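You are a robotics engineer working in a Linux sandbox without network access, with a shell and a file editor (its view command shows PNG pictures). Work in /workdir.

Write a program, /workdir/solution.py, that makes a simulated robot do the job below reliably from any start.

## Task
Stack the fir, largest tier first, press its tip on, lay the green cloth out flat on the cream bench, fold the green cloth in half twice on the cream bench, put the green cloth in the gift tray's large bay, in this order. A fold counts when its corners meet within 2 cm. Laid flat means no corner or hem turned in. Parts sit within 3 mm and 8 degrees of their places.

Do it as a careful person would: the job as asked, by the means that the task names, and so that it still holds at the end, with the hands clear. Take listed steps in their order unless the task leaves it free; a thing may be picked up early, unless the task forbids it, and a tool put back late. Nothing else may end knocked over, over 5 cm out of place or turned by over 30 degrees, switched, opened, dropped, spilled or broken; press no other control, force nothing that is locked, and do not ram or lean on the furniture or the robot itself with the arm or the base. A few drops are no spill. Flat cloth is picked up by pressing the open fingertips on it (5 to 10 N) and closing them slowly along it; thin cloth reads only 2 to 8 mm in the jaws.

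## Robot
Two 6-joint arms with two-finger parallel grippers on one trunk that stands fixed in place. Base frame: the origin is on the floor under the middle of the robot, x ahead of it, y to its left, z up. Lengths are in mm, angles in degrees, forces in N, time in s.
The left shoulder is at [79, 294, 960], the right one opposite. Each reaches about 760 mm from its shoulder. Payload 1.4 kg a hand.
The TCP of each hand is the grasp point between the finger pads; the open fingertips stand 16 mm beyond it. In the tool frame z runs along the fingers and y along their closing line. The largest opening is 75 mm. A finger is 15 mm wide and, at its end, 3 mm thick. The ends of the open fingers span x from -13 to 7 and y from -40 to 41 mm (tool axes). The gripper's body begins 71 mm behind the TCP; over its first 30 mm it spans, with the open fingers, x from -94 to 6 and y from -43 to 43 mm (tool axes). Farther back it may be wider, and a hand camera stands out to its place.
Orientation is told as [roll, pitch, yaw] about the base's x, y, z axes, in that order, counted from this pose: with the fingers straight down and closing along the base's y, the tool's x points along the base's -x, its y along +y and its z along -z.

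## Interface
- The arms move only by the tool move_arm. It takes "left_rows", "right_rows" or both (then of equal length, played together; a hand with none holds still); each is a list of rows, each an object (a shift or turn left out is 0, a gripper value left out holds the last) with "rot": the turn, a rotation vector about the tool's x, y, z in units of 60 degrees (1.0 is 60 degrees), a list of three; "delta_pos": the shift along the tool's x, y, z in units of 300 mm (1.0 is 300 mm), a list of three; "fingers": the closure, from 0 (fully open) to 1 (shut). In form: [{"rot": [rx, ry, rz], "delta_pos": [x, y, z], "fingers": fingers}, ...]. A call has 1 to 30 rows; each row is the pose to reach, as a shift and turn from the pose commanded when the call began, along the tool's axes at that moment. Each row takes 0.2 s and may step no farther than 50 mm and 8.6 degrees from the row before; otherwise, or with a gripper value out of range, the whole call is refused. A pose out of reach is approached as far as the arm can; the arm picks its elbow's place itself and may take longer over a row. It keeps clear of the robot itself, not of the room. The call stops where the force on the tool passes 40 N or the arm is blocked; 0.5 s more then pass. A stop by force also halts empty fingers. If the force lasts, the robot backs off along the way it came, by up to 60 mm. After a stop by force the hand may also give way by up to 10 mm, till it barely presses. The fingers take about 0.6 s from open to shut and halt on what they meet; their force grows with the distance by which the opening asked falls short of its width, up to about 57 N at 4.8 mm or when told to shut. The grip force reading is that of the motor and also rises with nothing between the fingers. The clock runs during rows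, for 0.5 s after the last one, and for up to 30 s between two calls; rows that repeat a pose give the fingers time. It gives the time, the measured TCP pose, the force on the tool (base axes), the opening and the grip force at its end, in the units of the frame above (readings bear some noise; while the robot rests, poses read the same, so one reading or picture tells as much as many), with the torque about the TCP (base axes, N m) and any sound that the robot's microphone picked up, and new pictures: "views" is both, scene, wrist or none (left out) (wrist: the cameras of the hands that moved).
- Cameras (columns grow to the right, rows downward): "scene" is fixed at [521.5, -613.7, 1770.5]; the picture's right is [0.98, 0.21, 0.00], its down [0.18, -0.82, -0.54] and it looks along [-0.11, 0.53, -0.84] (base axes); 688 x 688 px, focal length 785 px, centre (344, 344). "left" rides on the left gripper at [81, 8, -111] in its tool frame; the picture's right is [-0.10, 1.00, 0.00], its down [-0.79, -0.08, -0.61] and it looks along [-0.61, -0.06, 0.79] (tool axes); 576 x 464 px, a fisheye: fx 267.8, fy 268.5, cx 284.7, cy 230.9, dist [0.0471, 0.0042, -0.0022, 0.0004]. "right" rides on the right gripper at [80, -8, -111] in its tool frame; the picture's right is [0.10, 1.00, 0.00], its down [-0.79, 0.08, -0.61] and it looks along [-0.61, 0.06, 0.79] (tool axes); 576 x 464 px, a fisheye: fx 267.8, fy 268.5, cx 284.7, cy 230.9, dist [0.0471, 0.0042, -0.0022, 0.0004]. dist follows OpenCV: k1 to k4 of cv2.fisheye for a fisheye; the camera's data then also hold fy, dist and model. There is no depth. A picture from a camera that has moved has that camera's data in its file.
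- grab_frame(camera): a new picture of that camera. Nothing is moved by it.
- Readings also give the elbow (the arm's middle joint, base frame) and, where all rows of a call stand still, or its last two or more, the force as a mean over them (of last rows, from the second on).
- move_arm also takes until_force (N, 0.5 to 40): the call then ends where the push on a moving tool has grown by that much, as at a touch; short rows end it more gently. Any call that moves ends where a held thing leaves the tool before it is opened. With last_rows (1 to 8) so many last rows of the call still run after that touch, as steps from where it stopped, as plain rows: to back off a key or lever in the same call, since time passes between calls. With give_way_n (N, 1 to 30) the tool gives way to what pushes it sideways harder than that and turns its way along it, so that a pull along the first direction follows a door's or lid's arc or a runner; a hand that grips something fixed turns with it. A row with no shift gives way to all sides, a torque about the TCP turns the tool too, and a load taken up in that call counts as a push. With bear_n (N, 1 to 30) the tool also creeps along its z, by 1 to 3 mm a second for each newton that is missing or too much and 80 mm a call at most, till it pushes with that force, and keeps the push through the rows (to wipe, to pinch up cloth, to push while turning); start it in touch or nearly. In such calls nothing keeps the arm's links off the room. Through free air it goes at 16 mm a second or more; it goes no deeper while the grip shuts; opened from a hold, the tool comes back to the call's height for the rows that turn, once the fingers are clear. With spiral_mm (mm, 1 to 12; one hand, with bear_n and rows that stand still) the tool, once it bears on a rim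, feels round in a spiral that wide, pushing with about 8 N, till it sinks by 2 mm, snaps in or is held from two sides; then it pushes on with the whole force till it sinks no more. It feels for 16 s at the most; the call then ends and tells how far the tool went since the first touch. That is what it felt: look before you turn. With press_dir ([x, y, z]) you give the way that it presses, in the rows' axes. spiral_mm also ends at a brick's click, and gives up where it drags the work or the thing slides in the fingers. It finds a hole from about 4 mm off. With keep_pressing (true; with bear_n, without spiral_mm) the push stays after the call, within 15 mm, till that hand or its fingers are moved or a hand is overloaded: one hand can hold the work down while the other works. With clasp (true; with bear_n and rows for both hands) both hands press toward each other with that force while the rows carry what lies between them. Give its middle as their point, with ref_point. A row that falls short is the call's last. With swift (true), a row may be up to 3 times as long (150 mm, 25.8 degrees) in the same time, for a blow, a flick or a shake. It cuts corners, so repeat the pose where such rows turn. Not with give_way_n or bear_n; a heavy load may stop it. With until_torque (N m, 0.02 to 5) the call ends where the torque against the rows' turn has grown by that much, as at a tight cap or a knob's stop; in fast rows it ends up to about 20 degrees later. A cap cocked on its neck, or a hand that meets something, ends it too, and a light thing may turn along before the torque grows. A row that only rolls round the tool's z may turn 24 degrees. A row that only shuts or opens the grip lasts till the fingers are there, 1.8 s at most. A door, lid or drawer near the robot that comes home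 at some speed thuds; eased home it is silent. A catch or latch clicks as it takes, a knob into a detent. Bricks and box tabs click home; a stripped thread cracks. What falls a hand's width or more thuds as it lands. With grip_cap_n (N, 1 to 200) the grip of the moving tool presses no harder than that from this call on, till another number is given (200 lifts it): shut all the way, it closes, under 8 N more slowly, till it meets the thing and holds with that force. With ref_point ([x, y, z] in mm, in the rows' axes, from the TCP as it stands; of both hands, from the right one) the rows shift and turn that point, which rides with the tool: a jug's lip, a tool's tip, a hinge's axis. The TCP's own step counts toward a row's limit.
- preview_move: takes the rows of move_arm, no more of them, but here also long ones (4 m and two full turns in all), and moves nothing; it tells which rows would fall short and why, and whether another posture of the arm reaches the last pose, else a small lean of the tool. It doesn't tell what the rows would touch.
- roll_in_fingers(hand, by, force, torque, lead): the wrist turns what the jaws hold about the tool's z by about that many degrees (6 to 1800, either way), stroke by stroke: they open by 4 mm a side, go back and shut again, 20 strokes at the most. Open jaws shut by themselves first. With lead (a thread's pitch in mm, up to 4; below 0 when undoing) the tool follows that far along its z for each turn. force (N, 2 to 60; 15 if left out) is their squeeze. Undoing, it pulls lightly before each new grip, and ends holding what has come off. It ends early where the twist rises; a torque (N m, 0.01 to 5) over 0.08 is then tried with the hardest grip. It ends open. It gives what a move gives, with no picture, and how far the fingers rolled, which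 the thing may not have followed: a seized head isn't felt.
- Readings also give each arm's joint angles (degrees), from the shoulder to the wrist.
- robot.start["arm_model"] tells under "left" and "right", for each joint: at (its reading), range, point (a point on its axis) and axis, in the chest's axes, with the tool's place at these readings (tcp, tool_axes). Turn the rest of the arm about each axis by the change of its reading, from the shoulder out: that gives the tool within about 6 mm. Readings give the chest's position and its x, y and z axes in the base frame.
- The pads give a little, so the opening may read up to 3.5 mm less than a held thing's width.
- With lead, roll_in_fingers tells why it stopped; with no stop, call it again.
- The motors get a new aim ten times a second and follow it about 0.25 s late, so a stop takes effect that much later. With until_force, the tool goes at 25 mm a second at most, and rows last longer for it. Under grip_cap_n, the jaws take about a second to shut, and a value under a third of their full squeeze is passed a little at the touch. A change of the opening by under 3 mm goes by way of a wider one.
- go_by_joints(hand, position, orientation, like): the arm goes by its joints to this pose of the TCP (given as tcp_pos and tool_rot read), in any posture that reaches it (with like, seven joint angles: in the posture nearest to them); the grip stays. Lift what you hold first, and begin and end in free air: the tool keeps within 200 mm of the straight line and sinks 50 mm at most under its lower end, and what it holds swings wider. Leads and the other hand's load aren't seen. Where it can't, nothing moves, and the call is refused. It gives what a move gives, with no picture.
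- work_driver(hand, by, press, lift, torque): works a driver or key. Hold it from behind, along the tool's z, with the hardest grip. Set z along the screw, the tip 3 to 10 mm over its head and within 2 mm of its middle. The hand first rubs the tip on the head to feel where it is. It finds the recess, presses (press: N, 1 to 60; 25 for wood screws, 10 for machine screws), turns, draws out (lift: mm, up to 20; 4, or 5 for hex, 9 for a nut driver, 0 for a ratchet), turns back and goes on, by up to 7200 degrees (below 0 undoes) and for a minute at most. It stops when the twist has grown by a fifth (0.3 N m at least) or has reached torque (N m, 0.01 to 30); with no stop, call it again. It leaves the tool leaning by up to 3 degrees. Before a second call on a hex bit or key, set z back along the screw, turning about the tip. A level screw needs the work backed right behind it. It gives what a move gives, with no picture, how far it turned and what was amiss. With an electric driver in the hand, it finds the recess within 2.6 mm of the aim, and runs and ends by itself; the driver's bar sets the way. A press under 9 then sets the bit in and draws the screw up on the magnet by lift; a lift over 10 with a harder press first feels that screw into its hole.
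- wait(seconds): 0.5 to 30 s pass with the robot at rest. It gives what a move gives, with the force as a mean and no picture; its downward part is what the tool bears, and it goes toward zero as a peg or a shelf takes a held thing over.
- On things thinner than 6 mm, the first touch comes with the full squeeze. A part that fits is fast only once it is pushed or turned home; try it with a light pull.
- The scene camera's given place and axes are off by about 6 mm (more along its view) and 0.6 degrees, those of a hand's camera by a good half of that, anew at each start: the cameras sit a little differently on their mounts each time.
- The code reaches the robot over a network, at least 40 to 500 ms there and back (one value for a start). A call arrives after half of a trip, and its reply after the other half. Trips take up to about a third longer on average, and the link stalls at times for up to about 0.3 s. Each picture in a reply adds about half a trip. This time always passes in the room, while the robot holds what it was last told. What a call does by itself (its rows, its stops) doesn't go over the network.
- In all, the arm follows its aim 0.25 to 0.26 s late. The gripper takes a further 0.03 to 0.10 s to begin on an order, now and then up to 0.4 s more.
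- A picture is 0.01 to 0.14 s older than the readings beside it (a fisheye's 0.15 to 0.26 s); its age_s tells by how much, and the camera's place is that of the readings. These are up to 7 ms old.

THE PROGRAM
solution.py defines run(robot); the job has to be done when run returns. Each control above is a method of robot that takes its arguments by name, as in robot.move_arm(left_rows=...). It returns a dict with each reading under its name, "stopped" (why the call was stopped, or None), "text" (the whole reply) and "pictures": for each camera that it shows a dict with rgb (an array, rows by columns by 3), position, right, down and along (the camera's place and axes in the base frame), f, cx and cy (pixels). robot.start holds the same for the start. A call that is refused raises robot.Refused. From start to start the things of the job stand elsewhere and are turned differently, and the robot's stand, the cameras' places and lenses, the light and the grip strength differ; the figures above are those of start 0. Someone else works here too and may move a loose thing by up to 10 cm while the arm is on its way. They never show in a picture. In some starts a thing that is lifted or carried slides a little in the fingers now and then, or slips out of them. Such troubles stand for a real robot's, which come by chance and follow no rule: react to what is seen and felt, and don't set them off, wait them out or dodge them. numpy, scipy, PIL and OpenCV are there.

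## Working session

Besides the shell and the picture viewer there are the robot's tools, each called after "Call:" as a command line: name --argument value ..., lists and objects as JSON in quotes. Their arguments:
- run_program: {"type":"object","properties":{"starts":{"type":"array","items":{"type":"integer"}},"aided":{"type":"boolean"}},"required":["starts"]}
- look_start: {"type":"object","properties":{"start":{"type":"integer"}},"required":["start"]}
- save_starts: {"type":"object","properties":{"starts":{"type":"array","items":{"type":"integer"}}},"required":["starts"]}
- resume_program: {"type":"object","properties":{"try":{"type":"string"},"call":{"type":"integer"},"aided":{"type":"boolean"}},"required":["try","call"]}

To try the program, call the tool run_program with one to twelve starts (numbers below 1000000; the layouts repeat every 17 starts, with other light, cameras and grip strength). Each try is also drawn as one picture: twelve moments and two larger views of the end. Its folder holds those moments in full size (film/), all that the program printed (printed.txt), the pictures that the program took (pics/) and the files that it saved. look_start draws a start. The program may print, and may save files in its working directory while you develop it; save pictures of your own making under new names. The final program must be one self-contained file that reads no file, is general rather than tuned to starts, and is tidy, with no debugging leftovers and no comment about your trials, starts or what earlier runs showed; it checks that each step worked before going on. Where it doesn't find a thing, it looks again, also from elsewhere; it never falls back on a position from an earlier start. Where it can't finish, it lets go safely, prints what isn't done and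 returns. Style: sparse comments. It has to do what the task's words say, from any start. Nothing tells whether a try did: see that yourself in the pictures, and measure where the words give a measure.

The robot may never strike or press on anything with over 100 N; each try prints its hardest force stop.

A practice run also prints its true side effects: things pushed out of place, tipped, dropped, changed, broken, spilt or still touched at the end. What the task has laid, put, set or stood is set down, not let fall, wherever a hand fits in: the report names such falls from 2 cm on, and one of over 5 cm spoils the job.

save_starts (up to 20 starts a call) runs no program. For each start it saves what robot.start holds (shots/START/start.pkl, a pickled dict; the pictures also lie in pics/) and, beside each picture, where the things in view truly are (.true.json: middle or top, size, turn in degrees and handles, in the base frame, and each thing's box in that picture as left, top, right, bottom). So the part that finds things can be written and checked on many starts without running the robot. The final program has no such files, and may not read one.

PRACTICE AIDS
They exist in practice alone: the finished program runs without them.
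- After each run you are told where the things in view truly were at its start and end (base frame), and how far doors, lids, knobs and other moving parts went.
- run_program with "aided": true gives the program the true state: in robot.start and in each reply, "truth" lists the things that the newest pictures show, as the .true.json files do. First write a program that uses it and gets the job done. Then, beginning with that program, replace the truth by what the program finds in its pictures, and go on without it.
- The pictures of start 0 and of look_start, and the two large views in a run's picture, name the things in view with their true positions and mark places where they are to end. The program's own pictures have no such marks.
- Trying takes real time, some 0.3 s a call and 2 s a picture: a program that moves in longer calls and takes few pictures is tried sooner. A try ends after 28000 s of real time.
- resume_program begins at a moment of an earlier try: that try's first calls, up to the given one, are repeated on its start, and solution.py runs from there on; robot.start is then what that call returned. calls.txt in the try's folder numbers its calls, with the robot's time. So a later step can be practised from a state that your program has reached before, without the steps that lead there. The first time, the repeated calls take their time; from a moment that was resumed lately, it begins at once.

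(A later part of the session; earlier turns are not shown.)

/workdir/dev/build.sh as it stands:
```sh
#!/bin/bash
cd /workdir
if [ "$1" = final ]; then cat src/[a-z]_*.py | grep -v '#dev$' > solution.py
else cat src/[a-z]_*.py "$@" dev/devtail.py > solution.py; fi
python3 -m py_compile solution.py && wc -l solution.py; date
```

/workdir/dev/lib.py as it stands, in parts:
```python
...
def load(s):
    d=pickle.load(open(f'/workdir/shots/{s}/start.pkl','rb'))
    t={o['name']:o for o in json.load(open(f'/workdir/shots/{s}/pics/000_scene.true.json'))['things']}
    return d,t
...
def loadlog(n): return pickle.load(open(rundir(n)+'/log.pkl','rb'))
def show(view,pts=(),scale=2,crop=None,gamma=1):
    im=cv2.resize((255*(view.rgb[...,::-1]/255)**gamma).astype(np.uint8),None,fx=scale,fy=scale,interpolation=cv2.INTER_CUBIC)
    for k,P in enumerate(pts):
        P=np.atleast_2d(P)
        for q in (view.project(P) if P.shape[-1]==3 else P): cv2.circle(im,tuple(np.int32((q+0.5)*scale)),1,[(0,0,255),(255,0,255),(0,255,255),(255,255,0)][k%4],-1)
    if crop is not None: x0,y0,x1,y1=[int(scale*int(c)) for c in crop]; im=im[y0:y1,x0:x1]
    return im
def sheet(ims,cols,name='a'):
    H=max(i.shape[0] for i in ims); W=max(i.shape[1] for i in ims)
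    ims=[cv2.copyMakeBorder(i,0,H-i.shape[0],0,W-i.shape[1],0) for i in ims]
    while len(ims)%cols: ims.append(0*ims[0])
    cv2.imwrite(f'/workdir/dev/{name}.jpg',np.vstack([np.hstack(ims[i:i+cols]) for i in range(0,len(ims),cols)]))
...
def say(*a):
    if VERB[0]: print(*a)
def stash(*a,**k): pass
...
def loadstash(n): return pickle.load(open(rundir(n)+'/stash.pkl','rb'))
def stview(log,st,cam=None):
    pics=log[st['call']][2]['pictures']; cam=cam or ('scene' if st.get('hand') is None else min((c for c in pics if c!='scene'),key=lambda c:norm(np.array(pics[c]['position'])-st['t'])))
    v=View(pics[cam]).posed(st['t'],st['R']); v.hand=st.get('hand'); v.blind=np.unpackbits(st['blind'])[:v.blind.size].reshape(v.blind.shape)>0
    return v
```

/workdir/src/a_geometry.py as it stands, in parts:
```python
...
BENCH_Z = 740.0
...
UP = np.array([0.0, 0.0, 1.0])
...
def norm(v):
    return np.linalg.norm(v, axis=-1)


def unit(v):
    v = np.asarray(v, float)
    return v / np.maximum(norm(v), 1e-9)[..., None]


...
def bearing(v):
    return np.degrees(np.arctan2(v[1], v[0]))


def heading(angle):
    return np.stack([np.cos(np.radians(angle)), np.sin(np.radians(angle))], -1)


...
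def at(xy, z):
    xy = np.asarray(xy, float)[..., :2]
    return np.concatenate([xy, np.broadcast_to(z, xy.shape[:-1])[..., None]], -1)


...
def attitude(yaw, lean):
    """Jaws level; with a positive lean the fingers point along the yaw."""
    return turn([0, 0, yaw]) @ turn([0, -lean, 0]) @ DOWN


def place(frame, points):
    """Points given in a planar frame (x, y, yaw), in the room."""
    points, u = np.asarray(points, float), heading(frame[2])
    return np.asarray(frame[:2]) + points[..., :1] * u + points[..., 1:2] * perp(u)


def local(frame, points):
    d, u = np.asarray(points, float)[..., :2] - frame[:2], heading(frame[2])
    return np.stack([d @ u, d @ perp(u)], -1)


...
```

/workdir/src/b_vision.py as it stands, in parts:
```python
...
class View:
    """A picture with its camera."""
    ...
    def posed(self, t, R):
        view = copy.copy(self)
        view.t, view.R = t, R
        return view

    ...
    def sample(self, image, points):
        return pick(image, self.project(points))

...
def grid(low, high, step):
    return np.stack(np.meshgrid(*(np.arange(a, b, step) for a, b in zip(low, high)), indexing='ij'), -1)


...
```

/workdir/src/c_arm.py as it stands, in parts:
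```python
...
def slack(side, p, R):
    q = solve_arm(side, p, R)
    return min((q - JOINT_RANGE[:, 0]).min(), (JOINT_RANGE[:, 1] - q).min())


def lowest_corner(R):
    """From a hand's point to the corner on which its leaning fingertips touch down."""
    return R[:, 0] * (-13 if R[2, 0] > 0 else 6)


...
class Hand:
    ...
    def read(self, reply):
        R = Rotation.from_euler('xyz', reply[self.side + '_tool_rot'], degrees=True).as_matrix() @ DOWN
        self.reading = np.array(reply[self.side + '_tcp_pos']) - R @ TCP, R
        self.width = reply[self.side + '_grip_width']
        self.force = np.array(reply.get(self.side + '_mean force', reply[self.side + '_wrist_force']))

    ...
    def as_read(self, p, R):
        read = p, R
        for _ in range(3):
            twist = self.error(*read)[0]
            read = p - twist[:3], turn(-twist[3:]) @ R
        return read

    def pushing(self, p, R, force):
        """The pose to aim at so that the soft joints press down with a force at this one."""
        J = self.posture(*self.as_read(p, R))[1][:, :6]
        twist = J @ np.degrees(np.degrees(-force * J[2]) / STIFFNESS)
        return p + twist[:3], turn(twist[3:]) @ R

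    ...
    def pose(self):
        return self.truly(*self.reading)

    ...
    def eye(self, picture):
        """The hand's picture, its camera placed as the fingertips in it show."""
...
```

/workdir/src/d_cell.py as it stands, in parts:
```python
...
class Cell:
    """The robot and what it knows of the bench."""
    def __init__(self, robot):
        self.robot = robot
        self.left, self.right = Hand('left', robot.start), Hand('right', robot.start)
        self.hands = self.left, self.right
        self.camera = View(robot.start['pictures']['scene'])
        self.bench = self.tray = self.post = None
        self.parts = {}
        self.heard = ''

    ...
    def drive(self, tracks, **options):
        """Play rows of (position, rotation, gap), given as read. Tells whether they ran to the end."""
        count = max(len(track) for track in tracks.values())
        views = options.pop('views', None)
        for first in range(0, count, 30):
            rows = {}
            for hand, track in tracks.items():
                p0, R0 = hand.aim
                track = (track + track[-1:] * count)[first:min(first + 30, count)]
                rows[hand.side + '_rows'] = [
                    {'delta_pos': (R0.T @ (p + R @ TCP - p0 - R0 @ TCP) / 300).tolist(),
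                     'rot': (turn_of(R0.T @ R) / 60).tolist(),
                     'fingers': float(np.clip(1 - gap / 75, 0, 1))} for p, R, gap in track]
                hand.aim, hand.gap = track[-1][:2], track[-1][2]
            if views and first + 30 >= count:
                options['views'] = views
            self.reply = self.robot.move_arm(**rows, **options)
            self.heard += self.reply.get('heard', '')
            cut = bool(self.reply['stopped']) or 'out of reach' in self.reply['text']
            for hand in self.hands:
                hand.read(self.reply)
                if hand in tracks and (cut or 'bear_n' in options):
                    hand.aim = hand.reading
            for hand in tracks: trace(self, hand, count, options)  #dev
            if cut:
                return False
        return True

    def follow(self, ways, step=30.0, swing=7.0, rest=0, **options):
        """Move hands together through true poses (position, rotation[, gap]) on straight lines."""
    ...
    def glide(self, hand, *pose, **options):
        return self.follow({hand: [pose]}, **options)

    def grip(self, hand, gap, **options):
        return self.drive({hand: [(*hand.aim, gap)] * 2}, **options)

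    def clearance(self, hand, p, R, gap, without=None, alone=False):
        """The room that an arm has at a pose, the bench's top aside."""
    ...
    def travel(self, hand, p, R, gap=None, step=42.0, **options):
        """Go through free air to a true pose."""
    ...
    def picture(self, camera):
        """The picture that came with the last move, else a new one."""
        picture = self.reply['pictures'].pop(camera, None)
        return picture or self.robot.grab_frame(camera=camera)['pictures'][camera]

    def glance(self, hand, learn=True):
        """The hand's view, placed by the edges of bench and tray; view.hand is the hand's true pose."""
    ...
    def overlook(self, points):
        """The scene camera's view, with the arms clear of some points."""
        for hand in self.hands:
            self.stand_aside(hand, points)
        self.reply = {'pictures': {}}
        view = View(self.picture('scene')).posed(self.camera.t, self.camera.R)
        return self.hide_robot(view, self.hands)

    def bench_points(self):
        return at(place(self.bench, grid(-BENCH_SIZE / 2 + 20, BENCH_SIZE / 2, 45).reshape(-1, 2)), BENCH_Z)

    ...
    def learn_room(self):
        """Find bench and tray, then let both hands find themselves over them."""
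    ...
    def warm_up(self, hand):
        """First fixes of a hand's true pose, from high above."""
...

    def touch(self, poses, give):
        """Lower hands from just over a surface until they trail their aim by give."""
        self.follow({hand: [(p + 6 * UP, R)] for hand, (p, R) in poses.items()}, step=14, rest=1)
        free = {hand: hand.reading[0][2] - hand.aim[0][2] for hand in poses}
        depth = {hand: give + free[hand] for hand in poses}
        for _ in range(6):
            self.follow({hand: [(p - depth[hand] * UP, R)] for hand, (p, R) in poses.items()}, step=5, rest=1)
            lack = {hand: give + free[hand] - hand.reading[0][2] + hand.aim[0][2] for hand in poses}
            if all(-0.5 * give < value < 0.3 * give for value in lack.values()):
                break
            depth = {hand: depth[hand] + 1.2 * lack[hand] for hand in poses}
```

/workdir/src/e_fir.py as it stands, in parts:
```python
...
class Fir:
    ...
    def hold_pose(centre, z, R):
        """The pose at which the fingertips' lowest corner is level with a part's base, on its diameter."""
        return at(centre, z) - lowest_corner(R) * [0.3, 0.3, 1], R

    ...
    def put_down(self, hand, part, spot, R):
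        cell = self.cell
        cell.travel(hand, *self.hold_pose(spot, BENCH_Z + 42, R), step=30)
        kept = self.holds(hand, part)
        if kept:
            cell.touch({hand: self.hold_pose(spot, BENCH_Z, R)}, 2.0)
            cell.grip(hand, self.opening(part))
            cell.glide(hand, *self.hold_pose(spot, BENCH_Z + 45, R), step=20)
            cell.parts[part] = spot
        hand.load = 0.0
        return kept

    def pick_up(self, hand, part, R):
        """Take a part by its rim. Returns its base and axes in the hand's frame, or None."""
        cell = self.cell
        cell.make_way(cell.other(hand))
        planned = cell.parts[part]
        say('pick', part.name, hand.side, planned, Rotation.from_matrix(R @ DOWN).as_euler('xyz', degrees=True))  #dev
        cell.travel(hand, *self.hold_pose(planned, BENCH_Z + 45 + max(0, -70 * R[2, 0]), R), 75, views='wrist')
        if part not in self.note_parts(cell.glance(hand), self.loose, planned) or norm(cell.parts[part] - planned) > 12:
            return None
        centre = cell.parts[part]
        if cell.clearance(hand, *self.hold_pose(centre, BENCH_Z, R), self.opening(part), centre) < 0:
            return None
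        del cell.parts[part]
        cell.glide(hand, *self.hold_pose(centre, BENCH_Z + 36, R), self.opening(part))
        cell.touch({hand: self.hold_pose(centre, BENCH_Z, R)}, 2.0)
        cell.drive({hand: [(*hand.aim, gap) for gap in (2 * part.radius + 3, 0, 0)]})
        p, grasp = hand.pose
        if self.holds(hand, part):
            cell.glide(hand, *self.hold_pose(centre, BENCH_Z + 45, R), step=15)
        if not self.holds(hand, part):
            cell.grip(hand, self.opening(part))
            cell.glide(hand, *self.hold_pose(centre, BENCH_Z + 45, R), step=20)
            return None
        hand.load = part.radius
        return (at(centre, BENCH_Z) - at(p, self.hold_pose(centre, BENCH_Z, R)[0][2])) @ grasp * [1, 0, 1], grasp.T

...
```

View /workdir/dev/a.jpg

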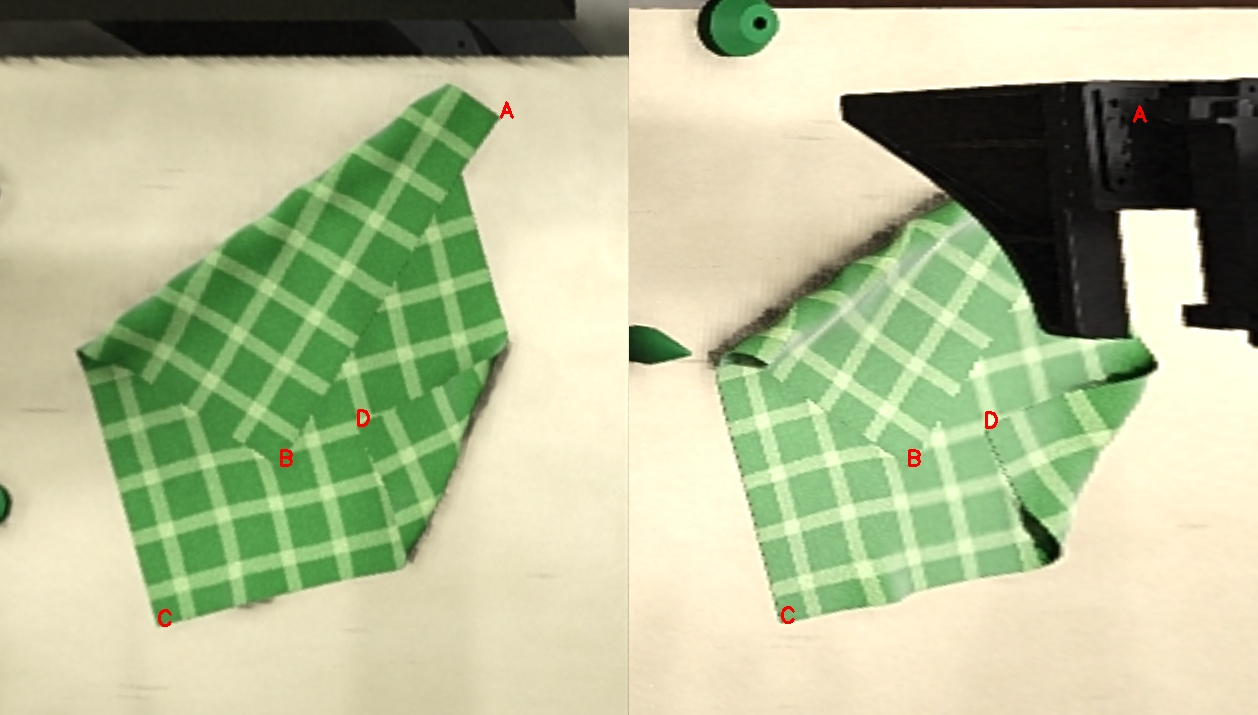

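```bash
cd /workdir
python3 - <<'E'
p='src/d_cell.py'; s=open(p).read()
a=s.index("    def touch(")
s=s[:a]+'''    def press(self, poses, force):
        """Lower hands onto what lies at their poses and bear on it. Returns where they came to rest."""
        self.follow({hand: [(p + 7 * UP, R)] for hand, (p, R) in poses.items()}, step=14, rest=1)
        aims = {hand: (p + (p - hand.pose[0]) * [0.6, 0.6, 0], R) for hand, (p, R) in poses.items()}
        for _ in range(6):
            self.follow({hand: [hand.pushing(*aims[hand], force)] for hand in poses}, step=5, rest=1)
            sunk = {hand: aims[hand][0][2] - hand.pose[0][2] for hand in poses}
            if all(abs(depth) < 1 for depth in sunk.values()):
                break
            aims = {hand: (p - sunk[hand] * UP, R) for hand, (p, R) in aims.items()}
        return aims


'''
open(p,'w').write(s)
p='src/e_fir.py'; s=open(p).read()
s=s.replace("cell.touch({hand: self.hold_pose(spot, BENCH_Z, R)}, 2.0)","cell.press({hand: self.hold_pose(spot, BENCH_Z, R)}, 2.0)").replace("cell.touch({hand: self.hold_pose(centre, BENCH_Z, R)}, 2.0)","cell.press({hand: self.hold_pose(centre, BENCH_Z, R)}, 2.0)")
open(p,'w').write(s)
import pickle
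tab={s:[round(float(x),1) for x in pickle.load(open(f'shots/{s}/start.pkl','rb'))['pictures']['scene']['position']] for s in range(17)}
open('dev/xlib.py','w').write('CAMS = '+repr(tab)+'''
def start_no(robot):
    return min(CAMS, key=lambda s: norm(np.array(CAMS[s]) - robot.start['pictures']['scene']['position']))
def setup(robot, hands=('left', 'right')):
    cell = Cell(robot); cell.learn_room()
    g = robot.truth['gift tray']; tg = np.array([*g['centre'][:2], 0]); cell.W = lambda p: place(cell.tray, local(tg, p))
    cell.post = cell.W(np.array(tg[:2]) + [-115, 50])
    for h in hands: cell.warm_up(getattr(cell, h))
    return cell
def look(cell, tag, aside=True):
    if aside: view = cell.overlook(cell.bench_points())
    else:
        cell.reply = {'pictures': {}}; view = View(cell.picture('scene')).posed(cell.camera.t, cell.camera.R)
    t = cell.robot.truth['green cloth']; P = cell.W(t['own_corners'])
    say('LOOK', tag, np.round(at(P, np.array(t['own_corners'])[:, 2])).astype(int).tolist(), t['lies_open'], t['top_z']); stash(cell, tag, view, corners=P)
    return P
def on_cloth(xy, z, R):
    return at(xy, z + 1) - lowest_corner(R) * [0.6 * (abs(R[2, 0]) > 0.05)] * [1, 1, 0] - lowest_corner(R) * UP, R
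def jaws(cell, hand, stations, prefer=0):
    best = -1e9, None
    for flip in (90, -90):
        for lean in range(-25, 41, 5):
            poses = [on_cloth(xy, z, attitude(b + flip, lean)) for xy, z, b in stations]
            spare = min(slack(hand.side, *hand.as_read(*pose)) for pose in poses)
            room = min(cell.clearance(hand, *pose, 75, alone=True) for pose in poses)
            merit = 0.4 * min(spare, 12) + 5 * min(spare, 0) + min(room, 15) - 0.15 * abs(lean - prefer)
            if merit > best[0]: best = merit, [R for _, R in poses], flip, lean, spare, room
    say('jaws', hand.side, best[2:])
    return best[1]
def hover(cell, hand, xy, R, gap=75):
    cell.travel(hand, *on_cloth(xy, BENCH_Z + 55, R), gap, views='wrist')
    stash(cell, 'hover', cell.glance(hand))
def pinch(cell, spots, gap, force, rows=6, shift=None):
    cell.follow({h: [(*on_cloth(xy, BENCH_Z + 35, R), gap)] for h, (xy, R) in spots.items()})
    aims = cell.press({h: on_cloth(xy, BENCH_Z, R) for h, (xy, R) in spots.items()}, force)
    cell.follow({h: [(*h.pushing(p + (0 if shift is None else t * at(shift[h], 0.)), R, force), gap * (1 - t)) for t in np.linspace(0, 1, rows + 1)[1:]] for h, (p, R) in aims.items()}, rest=1)
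    say('PINCH', [h.width for h in spots])
def wrist(cell, hand, tag):
    view = hand.eye(cell.picture(hand.side)); view.hand = hand.pose; stash(cell, tag, view)
''')
E
cat > dev/x1.py <<'E'
def experiment(robot):
    v = {4: 0, 5: 1, 8: 2, 10: 3, 13: 4, 6: 5}[start_no(robot)]
    cell = setup(robot, ('left', 'right') if v == 1 else ('left',)); L, Rt = cell.left, cell.right
    for k in (3, 1):
        P = look(cell, 'before'); A, B, C, D = P
        if k == 3: b0 = bearing(A - C)
        goal = C + (290 * heading(b0 - 42) if k == 3 else 360 * heading(b0 + 48))
        u = unit(goal - P[k]); b = bearing(u)
        bis = b if k == 3 else b0 + 47
        if v in (0, 1):
            s = P[k] + 16 * heading(bis); e = goal + 15 * u
            R0, R1 = jaws(cell, L, [(s, 740., b + 90), (e, 740., b + 90)], 10)
            if v == 1 and k == 3:
                a = C + 130 * heading(b0 + 48) + 20 * heading(b0 - 42)
                Ra, = jaws(cell, Rt, [(a, 740., 130)], 25)
                hover(cell, Rt, a, Ra, 40); cell.press({Rt: on_cloth(a, 740., Ra)}, 10)
            hover(cell, L, s, R0, 0)
            z = cell.press({L: on_cloth(s, 740., R0)}, 3)[L][0][2] - on_cloth(s, 0., R0)[0][2]
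            cell.glide(L, *L.pushing(*on_cloth((s + e) / 2, z, R0), 3), step=8, views='wrist'); wrist(cell, L, 'half'); look(cell, 'half', False)
            cell.glide(L, *L.pushing(*on_cloth(e, z, R0), 3), step=8, views='wrist'); wrist(cell, L, 'end')
        else:
            gap, inset, ang, force = {2: (50, 16, 0, 5), 3: (70, 23, 0, 5), 4: (50, 36, 90, 5), 5: (50, 22, 0, 3)}[v]
            s = P[k] + inset * heading(bis); e = goal - (30 if ang else inset + gap / 2 - 8) * u
            R0, R1 = jaws(cell, L, [(s, 740., bis + ang), (e, 745., 2 * b - bis + ang)], 0)
            hover(cell, L, s, R0)
            pinch(cell, {L: (s, R0)}, gap, force, shift={L: -heading(bis) * gap / 2} if v == 5 else None)
            cell.glide(L, *on_cloth(s + 20 * u, 780., R0), step=12, rest=1, views='wrist'); wrist(cell, L, 'lift'); look(cell, 'lift', False)
            cell.follow({L: [on_cloth(0.3 * s + 0.7 * e, 785., R1), on_cloth(e, 748., R1)]}, step=12, rest=1, views='wrist'); wrist(cell, L, 'end')
            cell.grip(L, 50)
        cell.glide(L, *on_cloth(e + 20 * u, 800., R1), step=15)
    look(cell, 'after')
E
cat > dev/film.py <<'E'
from lib import *
# film.py size cols runs... [-t tags]
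a=sys.argv[1:]; tags=None
if '-t' in a: tags=a[a.index('-t')+1].split(','); a=a[:a.index('-t')]
W=int(a[0]); ims=[]
for n in a[2:]:
    log=loadlog(n); k=0
    for st in loadstash(n):
        if 't' not in st or (st['tag'] in ('hover','sight') if tags is None else not any(st['tag'].startswith(t) for t in tags)): continue
        v=stview(log,st)
        if v.lens is None:
            c=np.mean(st['corners'],0) if 'corners' in st else st['centre']; h=st.get('half',270)
            P=at(grid(c-h,c+h,2*h/W)[:W,:W],742.)[::-1,::-1]
            im=np.uint8(np.clip(1.2*np.stack([v.sample(v.rgb[...,j],P) for j in (2,1,0)],-1),0,255)).copy()
            px=lambda q: np.int32(W-1-(np.asarray(q)[...,:2]-c+h)[...,::-1]*W/2/h)
            for nm,q in zip('ABCD',st.get('corners',[])): cv2.circle(im,tuple(px(q)),2,(0,0,255),-1); cv2.putText(im,nm,tuple(px(q)+3),0,.4,(0,0,255),1)
            for poly in st.get('polys',[]): cv2.polylines(im,[px(poly)],True,(255,0,255),1)
        else: im=cv2.resize(show(v,scale=1,crop=(130,70,440,380),gamma=.7),(W,W))
        cv2.putText(im,f"{n} {st['tag']}",(3,12),0,.4,(255,0,0),1); ims.append(im); k+=1
    if k>int(a[1])/2:
        while len(ims)%int(a[1]): ims.append(0*ims[0])
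sheet(ims,int(a[1]))
E
dev/build.sh dev/xlib.py dev/x1.py
```

```text
1246 solution.py
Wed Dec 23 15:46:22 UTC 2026
```

Call:
run_program --starts '[4,5,8,10,13,6]' --aided true

```text
start 4: the program ran to its end; ended at 56 s after 28 calls; force stops 0; side effects: none; picture: runs/010_start4/film.png
truly, at the start (base frame, mm): largest fir tier middle [334.0, -164.0, 748.0], turned -70.0 degrees; large fir tier middle [597.0, -58.0, 748.0], turned 154.0 degrees; middle fir tier middle [245.0, -145.0, 748.0], turned 63.0 degrees; small fir tier middle [486.0, -80.0, 748.0], turned 93.0 degrees; smallest fir tier middle [414.0, -61.0, 748.0], turned -105.0 degrees; fir tip middle [256.0, -76.0, 755.0], turned 159.0 degrees; green cloth middle [432.0, 202.0, 742.0], its own corners [[277.0, 347.0, 741.0], [506.0, 171.0, 742.0], [609.0, 76.0, 741.0], [483.0, 227.0, 741.0]], 65% lying open; cream bench top [457.0, -45.0, 740.0], turned -90.0 degrees; gift tray's large bay top [432.0, -340.0, 745.0], turned -90.0 degrees; fir tree foot middle [267.0, -290.0, 809.0], turned -90.0 degrees; gift tray middle [382.0, -340.0, 755.0], turned -90.0 degrees
truly, at the end (base frame, mm): largest fir tier middle [334.0, -164.0, 748.0], turned -70.0 degrees; large fir tier middle [597.0, -58.0, 748.0], turned 154.0 degrees; middle fir tier middle [245.0, -145.0, 748.0], turned 63.0 degrees; small fir tier middle [486.0, -80.0, 748.0], turned 93.0 degrees; smallest fir tier middle [414.0, -61.0, 748.0], turned -105.0 degrees; fir tip middle [256.0, -76.0, 755.0], turned 159.0 degrees; green cloth middle [424.0, 261.0, 742.0], its own corners [[358.0, 432.0, 739.0], [384.0, 142.0, 742.0], [576.0, 99.0, 741.0], [492.0, 284.0, 741.0]], 72% lying open; cream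 bench top [457.0, -45.0, 740.0], turned -90.0 degrees; gift tray's large bay top [432.0, -340.0, 745.0], turned -90.0 degrees; fir tree foot middle [267.0, -290.0, 809.0], turned -90.0 degrees; gift tray middle [382.0, -340.0, 755.0], turned -90.0 degrees

start 5: the program ran to its end; ended at 79 s after 37 calls; force stops 0; side effects: none; picture: runs/010_start5/film.png
truly, at the start (base frame, mm): largest fir tier middle [279.0, -166.0, 748.0], turned -103.0 degrees; large fir tier middle [584.0, -195.0, 748.0], turned -146.0 degrees; middle fir tier middle [373.0, -122.0, 748.0], turned 84.0 degrees; small fir tier middle [365.0, -205.0, 748.0], turned 163.0 degrees; smallest fir tier middle [511.0, -167.0, 748.0], turned 164.0 degrees; fir tip middle [296.0, -99.0, 755.0], turned 82.0 degrees; green cloth middle [413.0, 158.0, 742.0], its own corners [[284.0, 326.0, 741.0], [481.0, 115.0, 742.0], [568.0, 4.0, 741.0], [464.0, 179.0, 741.0]], 64% lying open; cream bench top [457.0, -95.0, 740.0], turned -90.0 degrees; gift tray's large bay top [432.0, -390.0, 745.0], turned -90.0 degrees; fir tree foot middle [267.0, -340.0, 809.0], turned -90.0 degrees; gift tray middle [382.0, -390.0, 755.0], turned -90.0 degrees
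truly, at the end (base frame, mm): largest fir tier middle [279.0, -166.0, 748.0], turned -103.0 degrees; large fir tier middle [584.0, -195.0, 748.0], turned -146.0 degrees; middle fir tier middle [373.0, -122.0, 748.0], turned 84.0 degrees; small fir tier middle [365.0, -205.0, 748.0], turned 163.0 degrees; smallest fir tier middle [511.0, -167.0, 748.0], turned 164.0 degrees; fir tip middle [296.0, -99.0, 755.0], turned 82.0 degrees; green cloth middle [238.0, 91.0, 734.0], its own corners [[334.0, 269.0, 741.0], [206.0, 4.0, 742.0], [159.0, -101.0, 734.0], [412.0, 15.0, 762.0]], 59% lying open; cream bench top [457.0, -95.0, 740.0], turned -90.0 degrees; gift tray's large bay top [432.0, -390.0, 745.0], turned -90.0 degrees; fir tree foot middle [267.0, -340.0, 809.0], turned -90.0 degrees; gift tray middle [382.0, -390.0, 755.0], turned -90.0 degrees

start 8: the program ran to its end; ended at 59 s after 32 calls; force stops 0; side effects: none; picture: runs/010_start8/film.png
truly, at the start (base frame, mm): largest fir tier middle [301.0, -116.0, 748.0], turned -109.0 degrees; large fir tier middle [508.0, -49.0, 748.0], turned 95.0 degrees; middle fir tier middle [414.0, -72.0, 748.0], turned 128.0 degrees; small fir tier middle [339.0, 7.0, 748.0], turned 163.0 degrees; smallest fir tier middle [234.0, -13.0, 748.0], turned -100.0 degrees; fir tip middle [421.0, -3.0, 755.0], turned -134.0 degrees; green cloth middle [438.0, 216.0, 742.0], its own corners [[271.0, 347.0, 741.0], [514.0, 191.0, 742.0], [626.0, 105.0, 741.0], [486.0, 245.0, 741.0]], 65% lying open; cream bench top [457.0, 5.0, 740.0], turned -90.0 degrees; gift tray's large bay top [432.0, -290.0, 745.0], turned -90.0 degrees; fir tree foot middle [267.0, -240.0, 809.0], turned -90.0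 degrees; gift tray middle [382.0, -290.0, 755.0], turned -90.0 degrees
truly, at the end (base frame, mm): largest fir tier middle [301.0, -116.0, 748.0], turned -109.0 degrees; large fir tier middle [508.0, -49.0, 748.0], turned 95.0 degrees; middle fir tier middle [414.0, -72.0, 748.0], turned 128.0 degrees; small fir tier middle [339.0, 7.0, 748.0], turned 163.0 degrees; smallest fir tier middle [234.0, -13.0, 748.0], turned -100.0 degrees; fir tip middle [421.0, -3.0, 755.0], turned -134.0 degrees; green cloth middle [407.0, 238.0, 750.0], its own corners [[328.0, 398.0, 741.0], [357.0, 141.0, 741.0], [515.0, 199.0, 741.0], [469.0, 285.0, 753.0]], 31% lying open; cream bench top [457.0, 5.0, 740.0], turned -90.0 degrees; gift tray's large bay top [432.0, -290.0, 745.0], turned -90.0 degrees; fir tree foot middle [267.0, -240.0, 809.0], turned -90.0 degrees; gift tray middle [382.0, -290.0, 755.0], turned -90.0 degrees

start 10: the program ran to its end; ended at 96 s after 32 calls; force stops 0; side effects: none; picture: runs/010_start10/film.png
truly, at the start (base frame, mm): largest fir tier middle [305.0, -36.0, 748.0], turned -11.0 degrees; large fir tier middle [604.0, 63.0, 748.0], turned 107.0 degrees; middle fir tier middle [206.0, 28.0, 748.0], turned -92.0 degrees; small fir tier middle [394.0, 55.0, 748.0], turned -117.0 degrees; smallest fir tier middle [381.0, -61.0, 748.0], turned 118.0 degrees; fir tip middle [279.0, 42.0, 755.0], turned 130.0 degrees; green cloth middle [427.0, 270.0, 742.0], its own corners [[229.0, 348.0, 741.0], [507.0, 268.0, 742.0], [638.0, 217.0, 741.0], [465.0, 310.0, 741.0]], 65% lying open; cream bench top [457.0, 55.0, 740.0], turned -90.0 degrees; gift tray's large bay top [432.0, -240.0, 745.0], turned -90.0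 degrees; fir tree foot middle [267.0, -190.0, 809.0], turned -90.0 degrees; gift tray middle [382.0, -240.0, 755.0], turned -90.0 degrees
truly, at the end (base frame, mm): largest fir tier middle [305.0, -36.0, 748.0], turned -11.0 degrees; large fir tier middle [604.0, 63.0, 748.0], turned 107.0 degrees; middle fir tier middle [206.0, 28.0, 748.0], turned -92.0 degrees; small fir tier middle [394.0, 55.0, 748.0], turned -117.0 degrees; smallest fir tier middle [381.0, -61.0, 748.0], turned 118.0 degrees; fir tip middle [279.0, 42.0, 755.0], turned 130.0 degrees; green cloth middle [386.0, 273.0, 750.0], its own corners [[269.0, 403.0, 741.0], [377.0, 181.0, 754.0], [512.0, 262.0, 741.0], [369.0, 266.0, 762.0]], 28% lying open; cream bench top [457.0, 55.0, 740.0], turned -90.0 degrees; gift tray's large bay top [432.0, -240.0, 745.0], turned -90.0 degrees; gift tray middle [382.0, -240.0, 755.0], turned -90.0 degrees; fir tree foot middle [267.0, -190.0, 809.0], turned -90.0 degrees

start 13: the program ran to its end; ended at 68 s after 33 calls; force stops 0; side effects: none; picture: runs/010_start13/film.png
truly, at the start (base frame, mm): largest fir tier middle [333.0, -121.0, 748.0], turned -88.0 degrees; large fir tier middle [541.0, -78.0, 748.0], turned 85.0 degrees; middle fir tier middle [263.0, -8.0, 748.0], turned -1.0 degrees; small fir tier middle [352.0, -41.0, 748.0], turned 48.0 degrees; smallest fir tier middle [480.0, 8.0, 748.0], turned 116.0 degrees; fir tip middle [393.0, -120.0, 755.0], turned 9.0 degrees; green cloth middle [378.0, 235.0, 742.0], its own corners [[210.0, 365.0, 741.0], [454.0, 210.0, 742.0], [566.0, 125.0, 741.0], [426.0, 264.0, 741.0]], 65% lying open; cream bench top [457.0, 5.0, 740.0], turned -90.0 degrees;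 gift tray's large bay top [432.0, -290.0, 745.0], turned -90.0 degrees; fir tree foot middle [267.0, -240.0, 809.0], turned -90.0 degrees; gift tray middle [382.0, -290.0, 755.0], turned -90.0 degrees
truly, at the end (base frame, mm): largest fir tier middle [333.0, -121.0, 748.0], turned -88.0 degrees; large fir tier middle [541.0, -78.0, 748.0], turned 85.0 degrees; middle fir tier middle [263.0, -8.0, 748.0], turned -1.0 degrees; small fir tier middle [352.0, -41.0, 748.0], turned 48.0 degrees; smallest fir tier middle [480.0, 8.0, 748.0], turned 116.0 degrees; fir tip middle [393.0, -120.0, 755.0], turned 9.0 degrees; green cloth middle [374.0, 224.0, 743.0], its own corners [[323.0, 323.0, 741.0], [301.0, 140.0, 752.0], [583.0, 141.0, 741.0], [428.0, 301.0, 754.0]], 75% lying open; cream bench top [457.0, 5.0, 740.0], turned -90.0 degrees; gift tray's large bay top [432.0, -290.0, 745.0], turned -90.0 degrees; fir tree foot middle [267.0, -240.0, 809.0], turned -90.0 degrees; gift tray middle [382.0, -290.0, 755.0], turned -90.0 degrees

start 6: the program ran to its end; ended at 56 s after 34 calls; force stops 0; side effects: none; picture: runs/010_start6/film.png
truly, at the start (base frame, mm): largest fir tier middle [322.0, -98.0, 748.0], turned 154.0 degrees; large fir tier middle [421.0, -122.0, 748.0], turned -50.0 degrees; middle fir tier middle [262.0, -177.0, 748.0], turned -172.0 degrees; small fir tier middle [394.0, -227.0, 748.0], turned 60.0 degrees; smallest fir tier middle [479.0, -220.0, 748.0], turned 55.0 degrees; fir tip middle [537.0, -111.0, 755.0], turned -38.0 degrees; green cloth middle [386.0, 126.0, 742.0], its own corners [[197.0, 222.0, 741.0], [466.0, 116.0, 742.0], [591.0, 53.0, 741.0], [427.0, 164.0, 741.0]], 65% lying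 open; cream bench top [457.0, -95.0, 740.0], turned -90.0 degrees; gift tray's large bay top [432.0, -390.0, 745.0], turned -90.0 degrees; fir tree foot middle [267.0, -340.0, 809.0], turned -90.0 degrees; gift tray middle [382.0, -390.0, 755.0], turned -90.0 degrees
truly, at the end (base frame, mm): largest fir tier middle [322.0, -98.0, 748.0], turned 154.0 degrees; large fir tier middle [421.0, -122.0, 748.0], turned -50.0 degrees; middle fir tier middle [262.0, -177.0, 748.0], turned -172.0 degrees; small fir tier middle [394.0, -227.0, 748.0], turned 60.0 degrees; smallest fir tier middle [479.0, -220.0, 748.0], turned 55.0 degrees; fir tip middle [537.0, -111.0, 755.0], turned -38.0 degrees; green cloth middle [372.0, 158.0, 749.0], its own corners [[222.0, 248.0, 741.0], [334.0, 73.0, 746.0], [496.0, 135.0, 741.0], [439.0, 218.0, 754.0]], 33% lying open; cream bench top [457.0, -95.0, 740.0], turned -90.0 degrees; gift tray's large bay top [432.0, -390.0, 745.0], turned -90.0 degrees; fir tree foot middle [267.0, -340.0, 809.0], turned -90.0 degrees; gift tray middle [382.0, -390.0, 755.0], turned -90.0 degrees
```

```bash
cd /workdir; for s in 4 5 8 10 13 6; do echo == $s; grep -E "LOOK|PINCH|jaws|stopped|Error" runs/010_start$s/say.txt | cut -c1-170; done; cd dev; python3 film.py 270 5 10:4 10:5 10:8 10:10 10:13 10:6 -t half,lift,after
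```

```text
== 4
LOOK before [[270, 359, 741], [497, 180, 742], [599, 83, 741], [475, 236, 741]] 0.65 758.0
jaws left (-90, 15, 16.034198756517085, 77.098488471662)
LOOK half [[297, 392, 741], [542, 237, 742], [649, 146, 741], [516, 293, 741]] 0.65 758.0
LOOK before [[336, 448, 734], [586, 303, 742], [697, 217, 741], [554, 361, 741]] 0.63 758.0
jaws left (90, 15, 19.752539955342094, 38.087500333895946)
LOOK half [[338, 457, 705], [479, 224, 742], [597, 136, 741], [500, 313, 741]] 0.65 761.0
LOOK after [[352, 443, 739], [375, 152, 742], [566, 107, 741], [485, 293, 741]] 0.72 758.0
== 5
LOOK before [[280, 324, 741], [478, 113, 742], [565, 2, 741], [461, 177, 741]] 0.64 758.0
jaws left (-90, 15, 21.426121710085994, 67.4273885943974)
jaws right (-90, 25, 62.57591154680003, 145.6703765804724)
LOOK half [[293, 326, 741], [494, 115, 742], [561, 20, 741], [505, 222, 741]] 0.65 758.0
LOOK before [[317, 336, 741], [495, 107, 742], [565, 16, 741], [584, 290, 762]] 0.67 762.0
jaws left (90, -10, 0.18688837119721669, 4.267424878242252)
LOOK half [[335, 345, 741], [356, 55, 741], [373, -60, 741], [530, 158, 762]] 0.68 762.0
LOOK after [[331, 267, 741], [203, 2, 742], [156, -104, 734], [409, 13, 762]] 0.59 762.0
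== 8
LOOK before [[275, 347, 741], [517, 190, 742], [629, 104, 741], [489, 245, 741]] 0.65 758.0
jaws left (-90, 0, 17.230448788065054, 64.3804852353197)
PINCH [2.3]
LOOK lift [[284, 360, 741], [538, 220, 750], [654, 145, 741], [506, 275, 776]] 0.56 793.0
LOOK before [[312, 411, 741], [580, 295, 742], [701, 230, 741], [556, 383, 755]] 0.54 758.0
jaws left (90, 0, 26.94360028830515, 76.33876824186419)
PINCH [2.3]
LOOK lift [[333, 418, 741], [550, 281, 807], [668, 234, 741], [564, 383, 754]] 0.46 807.0
LOOK after [[332, 398, 741], [360, 141, 741], [518, 198, 741], [473, 285, 753]] 0.31 792.0
== 10
LOOK before [[225, 357, 741], [504, 281, 742], [636, 232, 741], [462, 322, 741]] 0.65 758.0
jaws left (-90, 0, 29.909276311035875, 122.39545221361001)
PINCH [3.0]
LOOK lift [[231, 383, 741], [513, 327, 755], [648, 297, 741], [468, 368, 776]] 0.53 802.0
LOOK before [[237, 421, 741], [525, 387, 742], [661, 359, 741], [478, 418, 753]] 0.56 775.0
jaws left (90, 0, 30.90541088212965, 116.07376098581679)
PINCH [3.0]
LOOK lift [[264, 438, 741], [493, 360, 791], [621, 336, 741], [469, 406, 787]] 0.46 799.0
LOOK after [[265, 413, 741], [375, 192, 754], [509, 275, 741], [366, 277, 762]] 0.28 779.0
== 13
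LOOK before [[211, 368, 741], [455, 213, 742], [567, 128, 741], [427, 267, 741]] 0.65 758.0
jaws left (-90, 0, 32.640277979227626, 146.77786878831438)
PINCH [1.7]
LOOK lift [[224, 377, 741], [460, 212, 743], [571, 131, 741], [444, 299, 799]] 0.62 799.0
LOOK before [[248, 409, 741], [492, 256, 742], [607, 180, 741], [454, 344, 761]] 0.65 761.0
jaws left (90, 0, 28.508717837769893, 52.10694106854177)
  . 26 l t 53.9 n 7 [455.6 247.6 744.3] e [0. 0. 0.] F [0.8 0. 8.8] w 8.1 stopped in row 5 (left hand): the held thing left the tool; the commanded pose is now the measur
PINCH [8.1]
LOOK lift [[290, 419, 741], [478, 241, 790], [606, 178, 741], [453, 340, 757]] 0.64 791.0
LOOK after [[324, 326, 741], [302, 143, 752], [584, 144, 741], [429, 304, 754]] 0.75 774.0
== 6
LOOK before [[200, 222, 741], [468, 114, 742], [593, 51, 741], [429, 163, 741]] 0.65 758.0
jaws left (-90, 0, 38.39148357308694, 148.0621521443095)
PINCH [2.1]
LOOK lift [[204, 221, 741], [487, 156, 757], [620, 122, 741], [445, 202, 777]] 0.56 794.0
LOOK before [[222, 235, 741], [513, 230, 747], [650, 220, 741], [450, 264, 742]] 0.55 763.0
jaws left (90, 0, 35.26522829437104, 95.20888047095063)
PINCH [2.3]
LOOK lift [[252, 260, 741], [482, 201, 808], [609, 191, 741], [457, 275, 754]] 0.44 808.0
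LOOK after [[225, 248, 741], [336, 72, 746], [498, 133, 741], [442, 216, 754]] 0.33 781.0
```

View /workdir/dev/a.jpg

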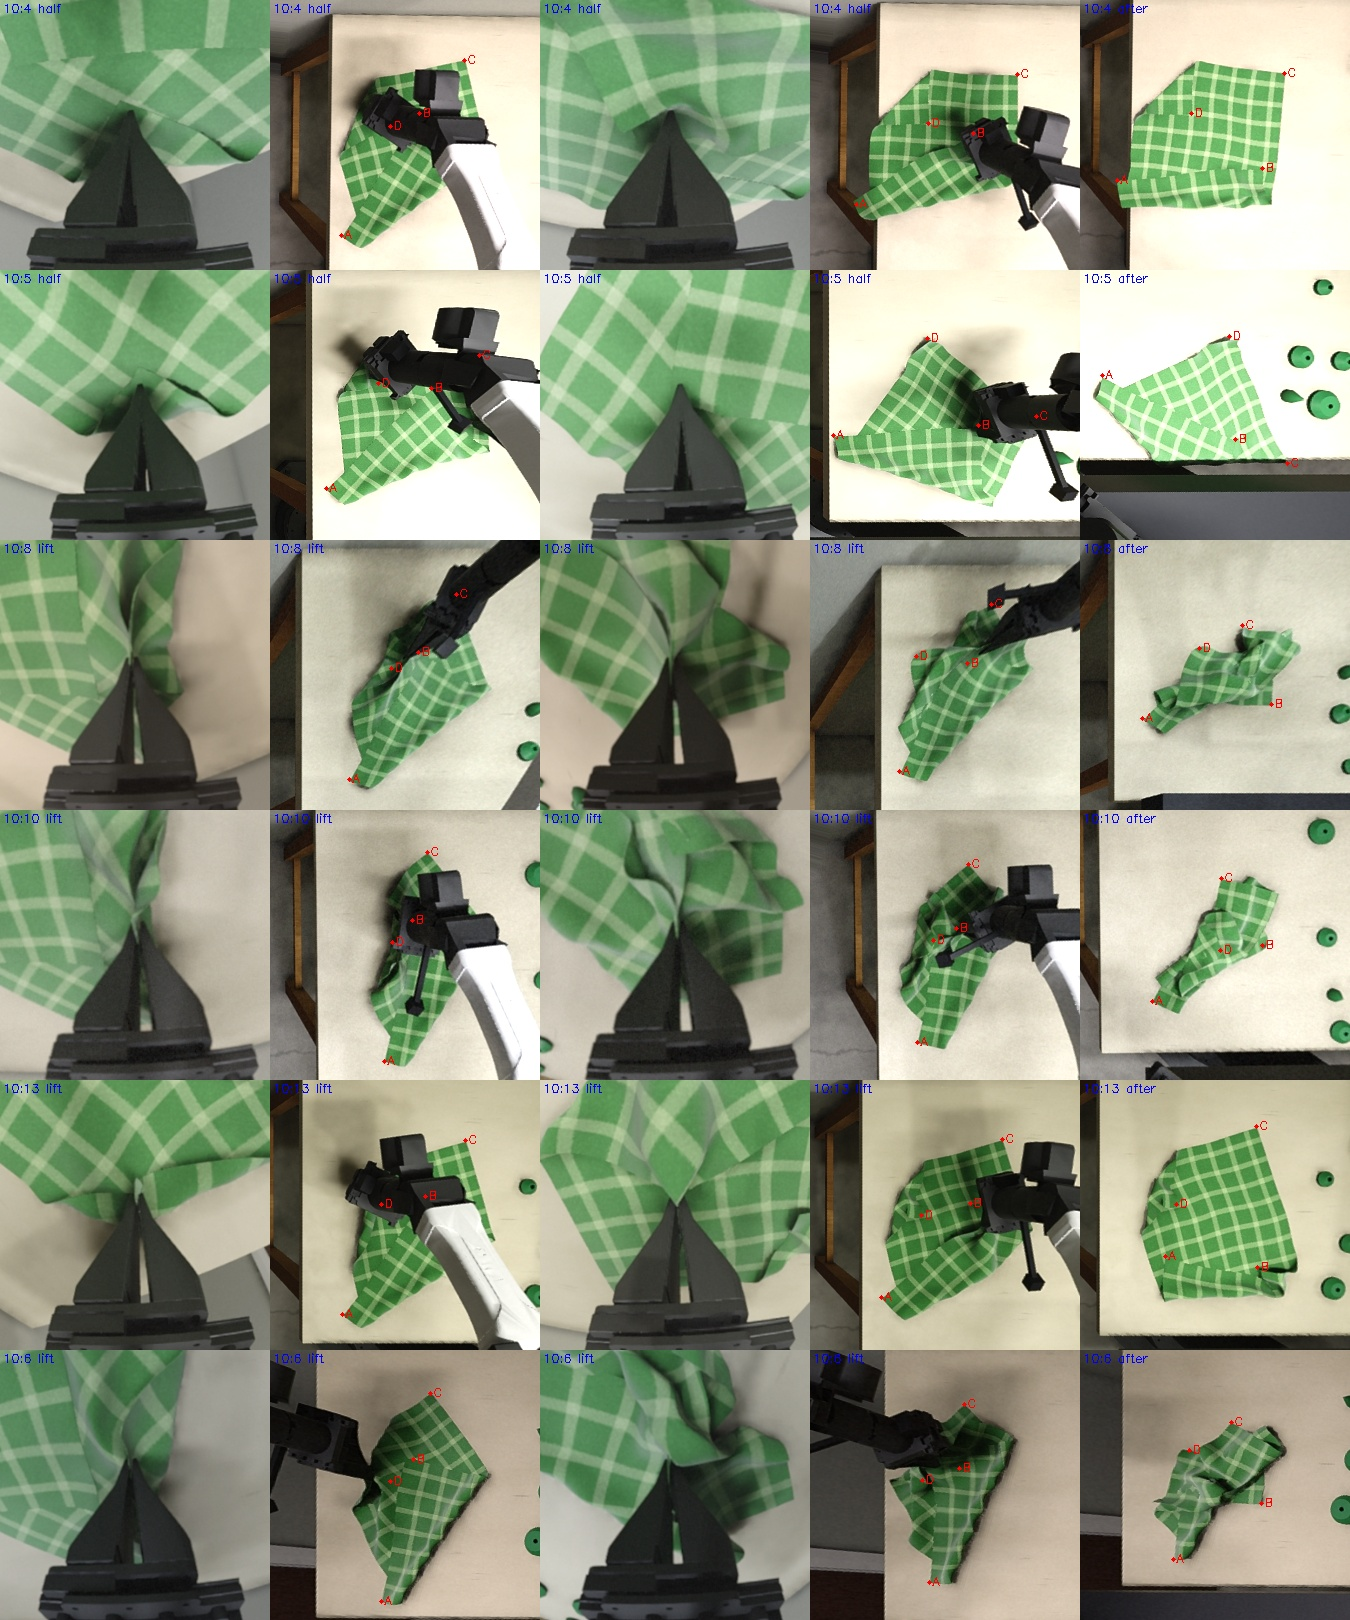

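```bash
cd /workdir
sed -n '/jaws right/,/LOOK after/p' runs/010_start5/say.txt | grep -v glance | cut -c1-130 | head -32; cd dev; python3 film.py 330 4 10:5 10:13 -t end,before
```

```text
jaws right (-90, 25, 62.57591154680003, 145.6703765804724)
  . 12 r t 26.2 n 11 [435.5 24.9 796.7] e [-1.9 -0.3 -1.9] F [-1.4 -0.8 0.2] w 40.0 
  . 13 r t 28.0 n 5 [437.8 24.8 750.8] e [0.3 -0.4 0.2] F [-0.7 0.3 1.1] w 40.0 
  . 14 r t 30.1 n 8 [429.9 20.5 739.6] e [8.6 9.6 13.9] F [-2.1 -3.3 18.5] w 40.0 
  . 15 r t 31.1 n 2 [429.3 20.7 738.4] e [8. 9.8 16.7] F [-2.6 -5. 24.8] w 40.0 
  . 16 r t 32.1 n 2 [429.2 20.5 738. ] e [7.9 9.7 17.5] F [-3.6 -5.4 26.6] w 40.0 
  . 17 l t 35.4 n 13 [474.6 191.1 799.8] e [0.7 0.1 2.3] F [-2.4 1.5 0.2] w 0.0 
  . 18 l t 37.1 n 5 [475.7 189.5 750.5] e [1.9 -1.5 0.9] F [0. -1. 0.7] w 0.0 
  . 19 l t 38.3 n 3 [474.4 190.1 746.1] e [4.2 -2.2 6.1] F [-2.5 0.7 12.1] w 0.0 
  . 20 l t 39.3 n 2 [474.5 190.4 746.6] e [4.2 -1.9 3. ] F [1.1 0.2 8.1] w 0.0 
  . 21 l t 41.9 n 10 [518. 237.8 747. ] e [-6. -10.6 4.1] F [-4.3 -1.3 8.4] w 0.0 
LOOK half [[293, 326, 741], [494, 115, 742], [561, 20, 741], [505, 222, 741]] 0.65 758.0
  . 23 l t 44.6 n 10 [567.4 291.8 748.3] e [-9.5 -13.5 6.3] F [-4.7 -3.6 9.5] w 0.0 
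  . 24 l t 46.3 n 5 [588.6 316.9 797.7] e [-5.1 -3.2 -4.7] F [2.7 0.6 -0.7] w 0.0 
  . 25 l t 49.9 n 15 [198. 463.9 983.5] e [-0.2 -0.8 -1.5] F [-0.2 1.1 1.5] w 0.0 
  . 26 r t 53.0 n 12 [359.9 -298.3 985. ] e [-0.1 1.7 0. ] F [1.3 0.7 0.7] w 40.0 
LOOK before [[317, 336, 741], [495, 107, 742], [565, 16, 741], [584, 290, 762]] 0.67 762.0
jaws left (90, -10, 0.18688837119721669, 4.267424878242252)
  . 28 l t 59.9 n 28 [472.9 103.1 802.1] e [-2.1 -0.6 -1.3] F [0.7 -0.1 0.7] w 0.0 
  . 29 l t 61.7 n 5 [473.6 104.3 751.9] e [2.3 -0.7 1.6] F [-0.7 0.5 0.9] w 0.0 
  . 30 l t 63.0 n 4 [473.8 103.3 747.6] e [1.5 -3.4 8.6] F [2.7 -0.2 8.2] w 0.0 
  . 31 l t 64.0 n 2 [473.1 103.2 748.4] e [0.7 -3.5 5.1] F [1.7 -1.6 5.5] w 0.0 
  . 32 l t 68.4 n 19 [333.6 58.5 748.4] e [3.9 -1.7 3.9] F [4. -0.4 9. ] w 0.0 
LOOK half [[335, 345, 741], [356, 55, 741], [373, -60, 741], [530, 158, 762]] 0.68 762.0
  . 34 l t 73.0 n 19 [187.7 11. 748. ] e [2.1 -3.4 3. ] F [2.8 1.5 8.5] w 0.0 
  . 35 l t 74.7 n 5 [164.2 6. 802. ] e [0.3 -0.9 -1.3] F [0.1 0.9 -1.2] w 0.0 
  . 36 l t 78.5 n 16 [200.5 463.8 981.7] e [2.3 -0.9 -3.3] F [-0.2 0.6 -0.8] w 0.0 
LOOK after [[331, 267, 741], [203, 2, 742], [156, -104, 734], [409, 13, 762]] 0.59 762.0
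```

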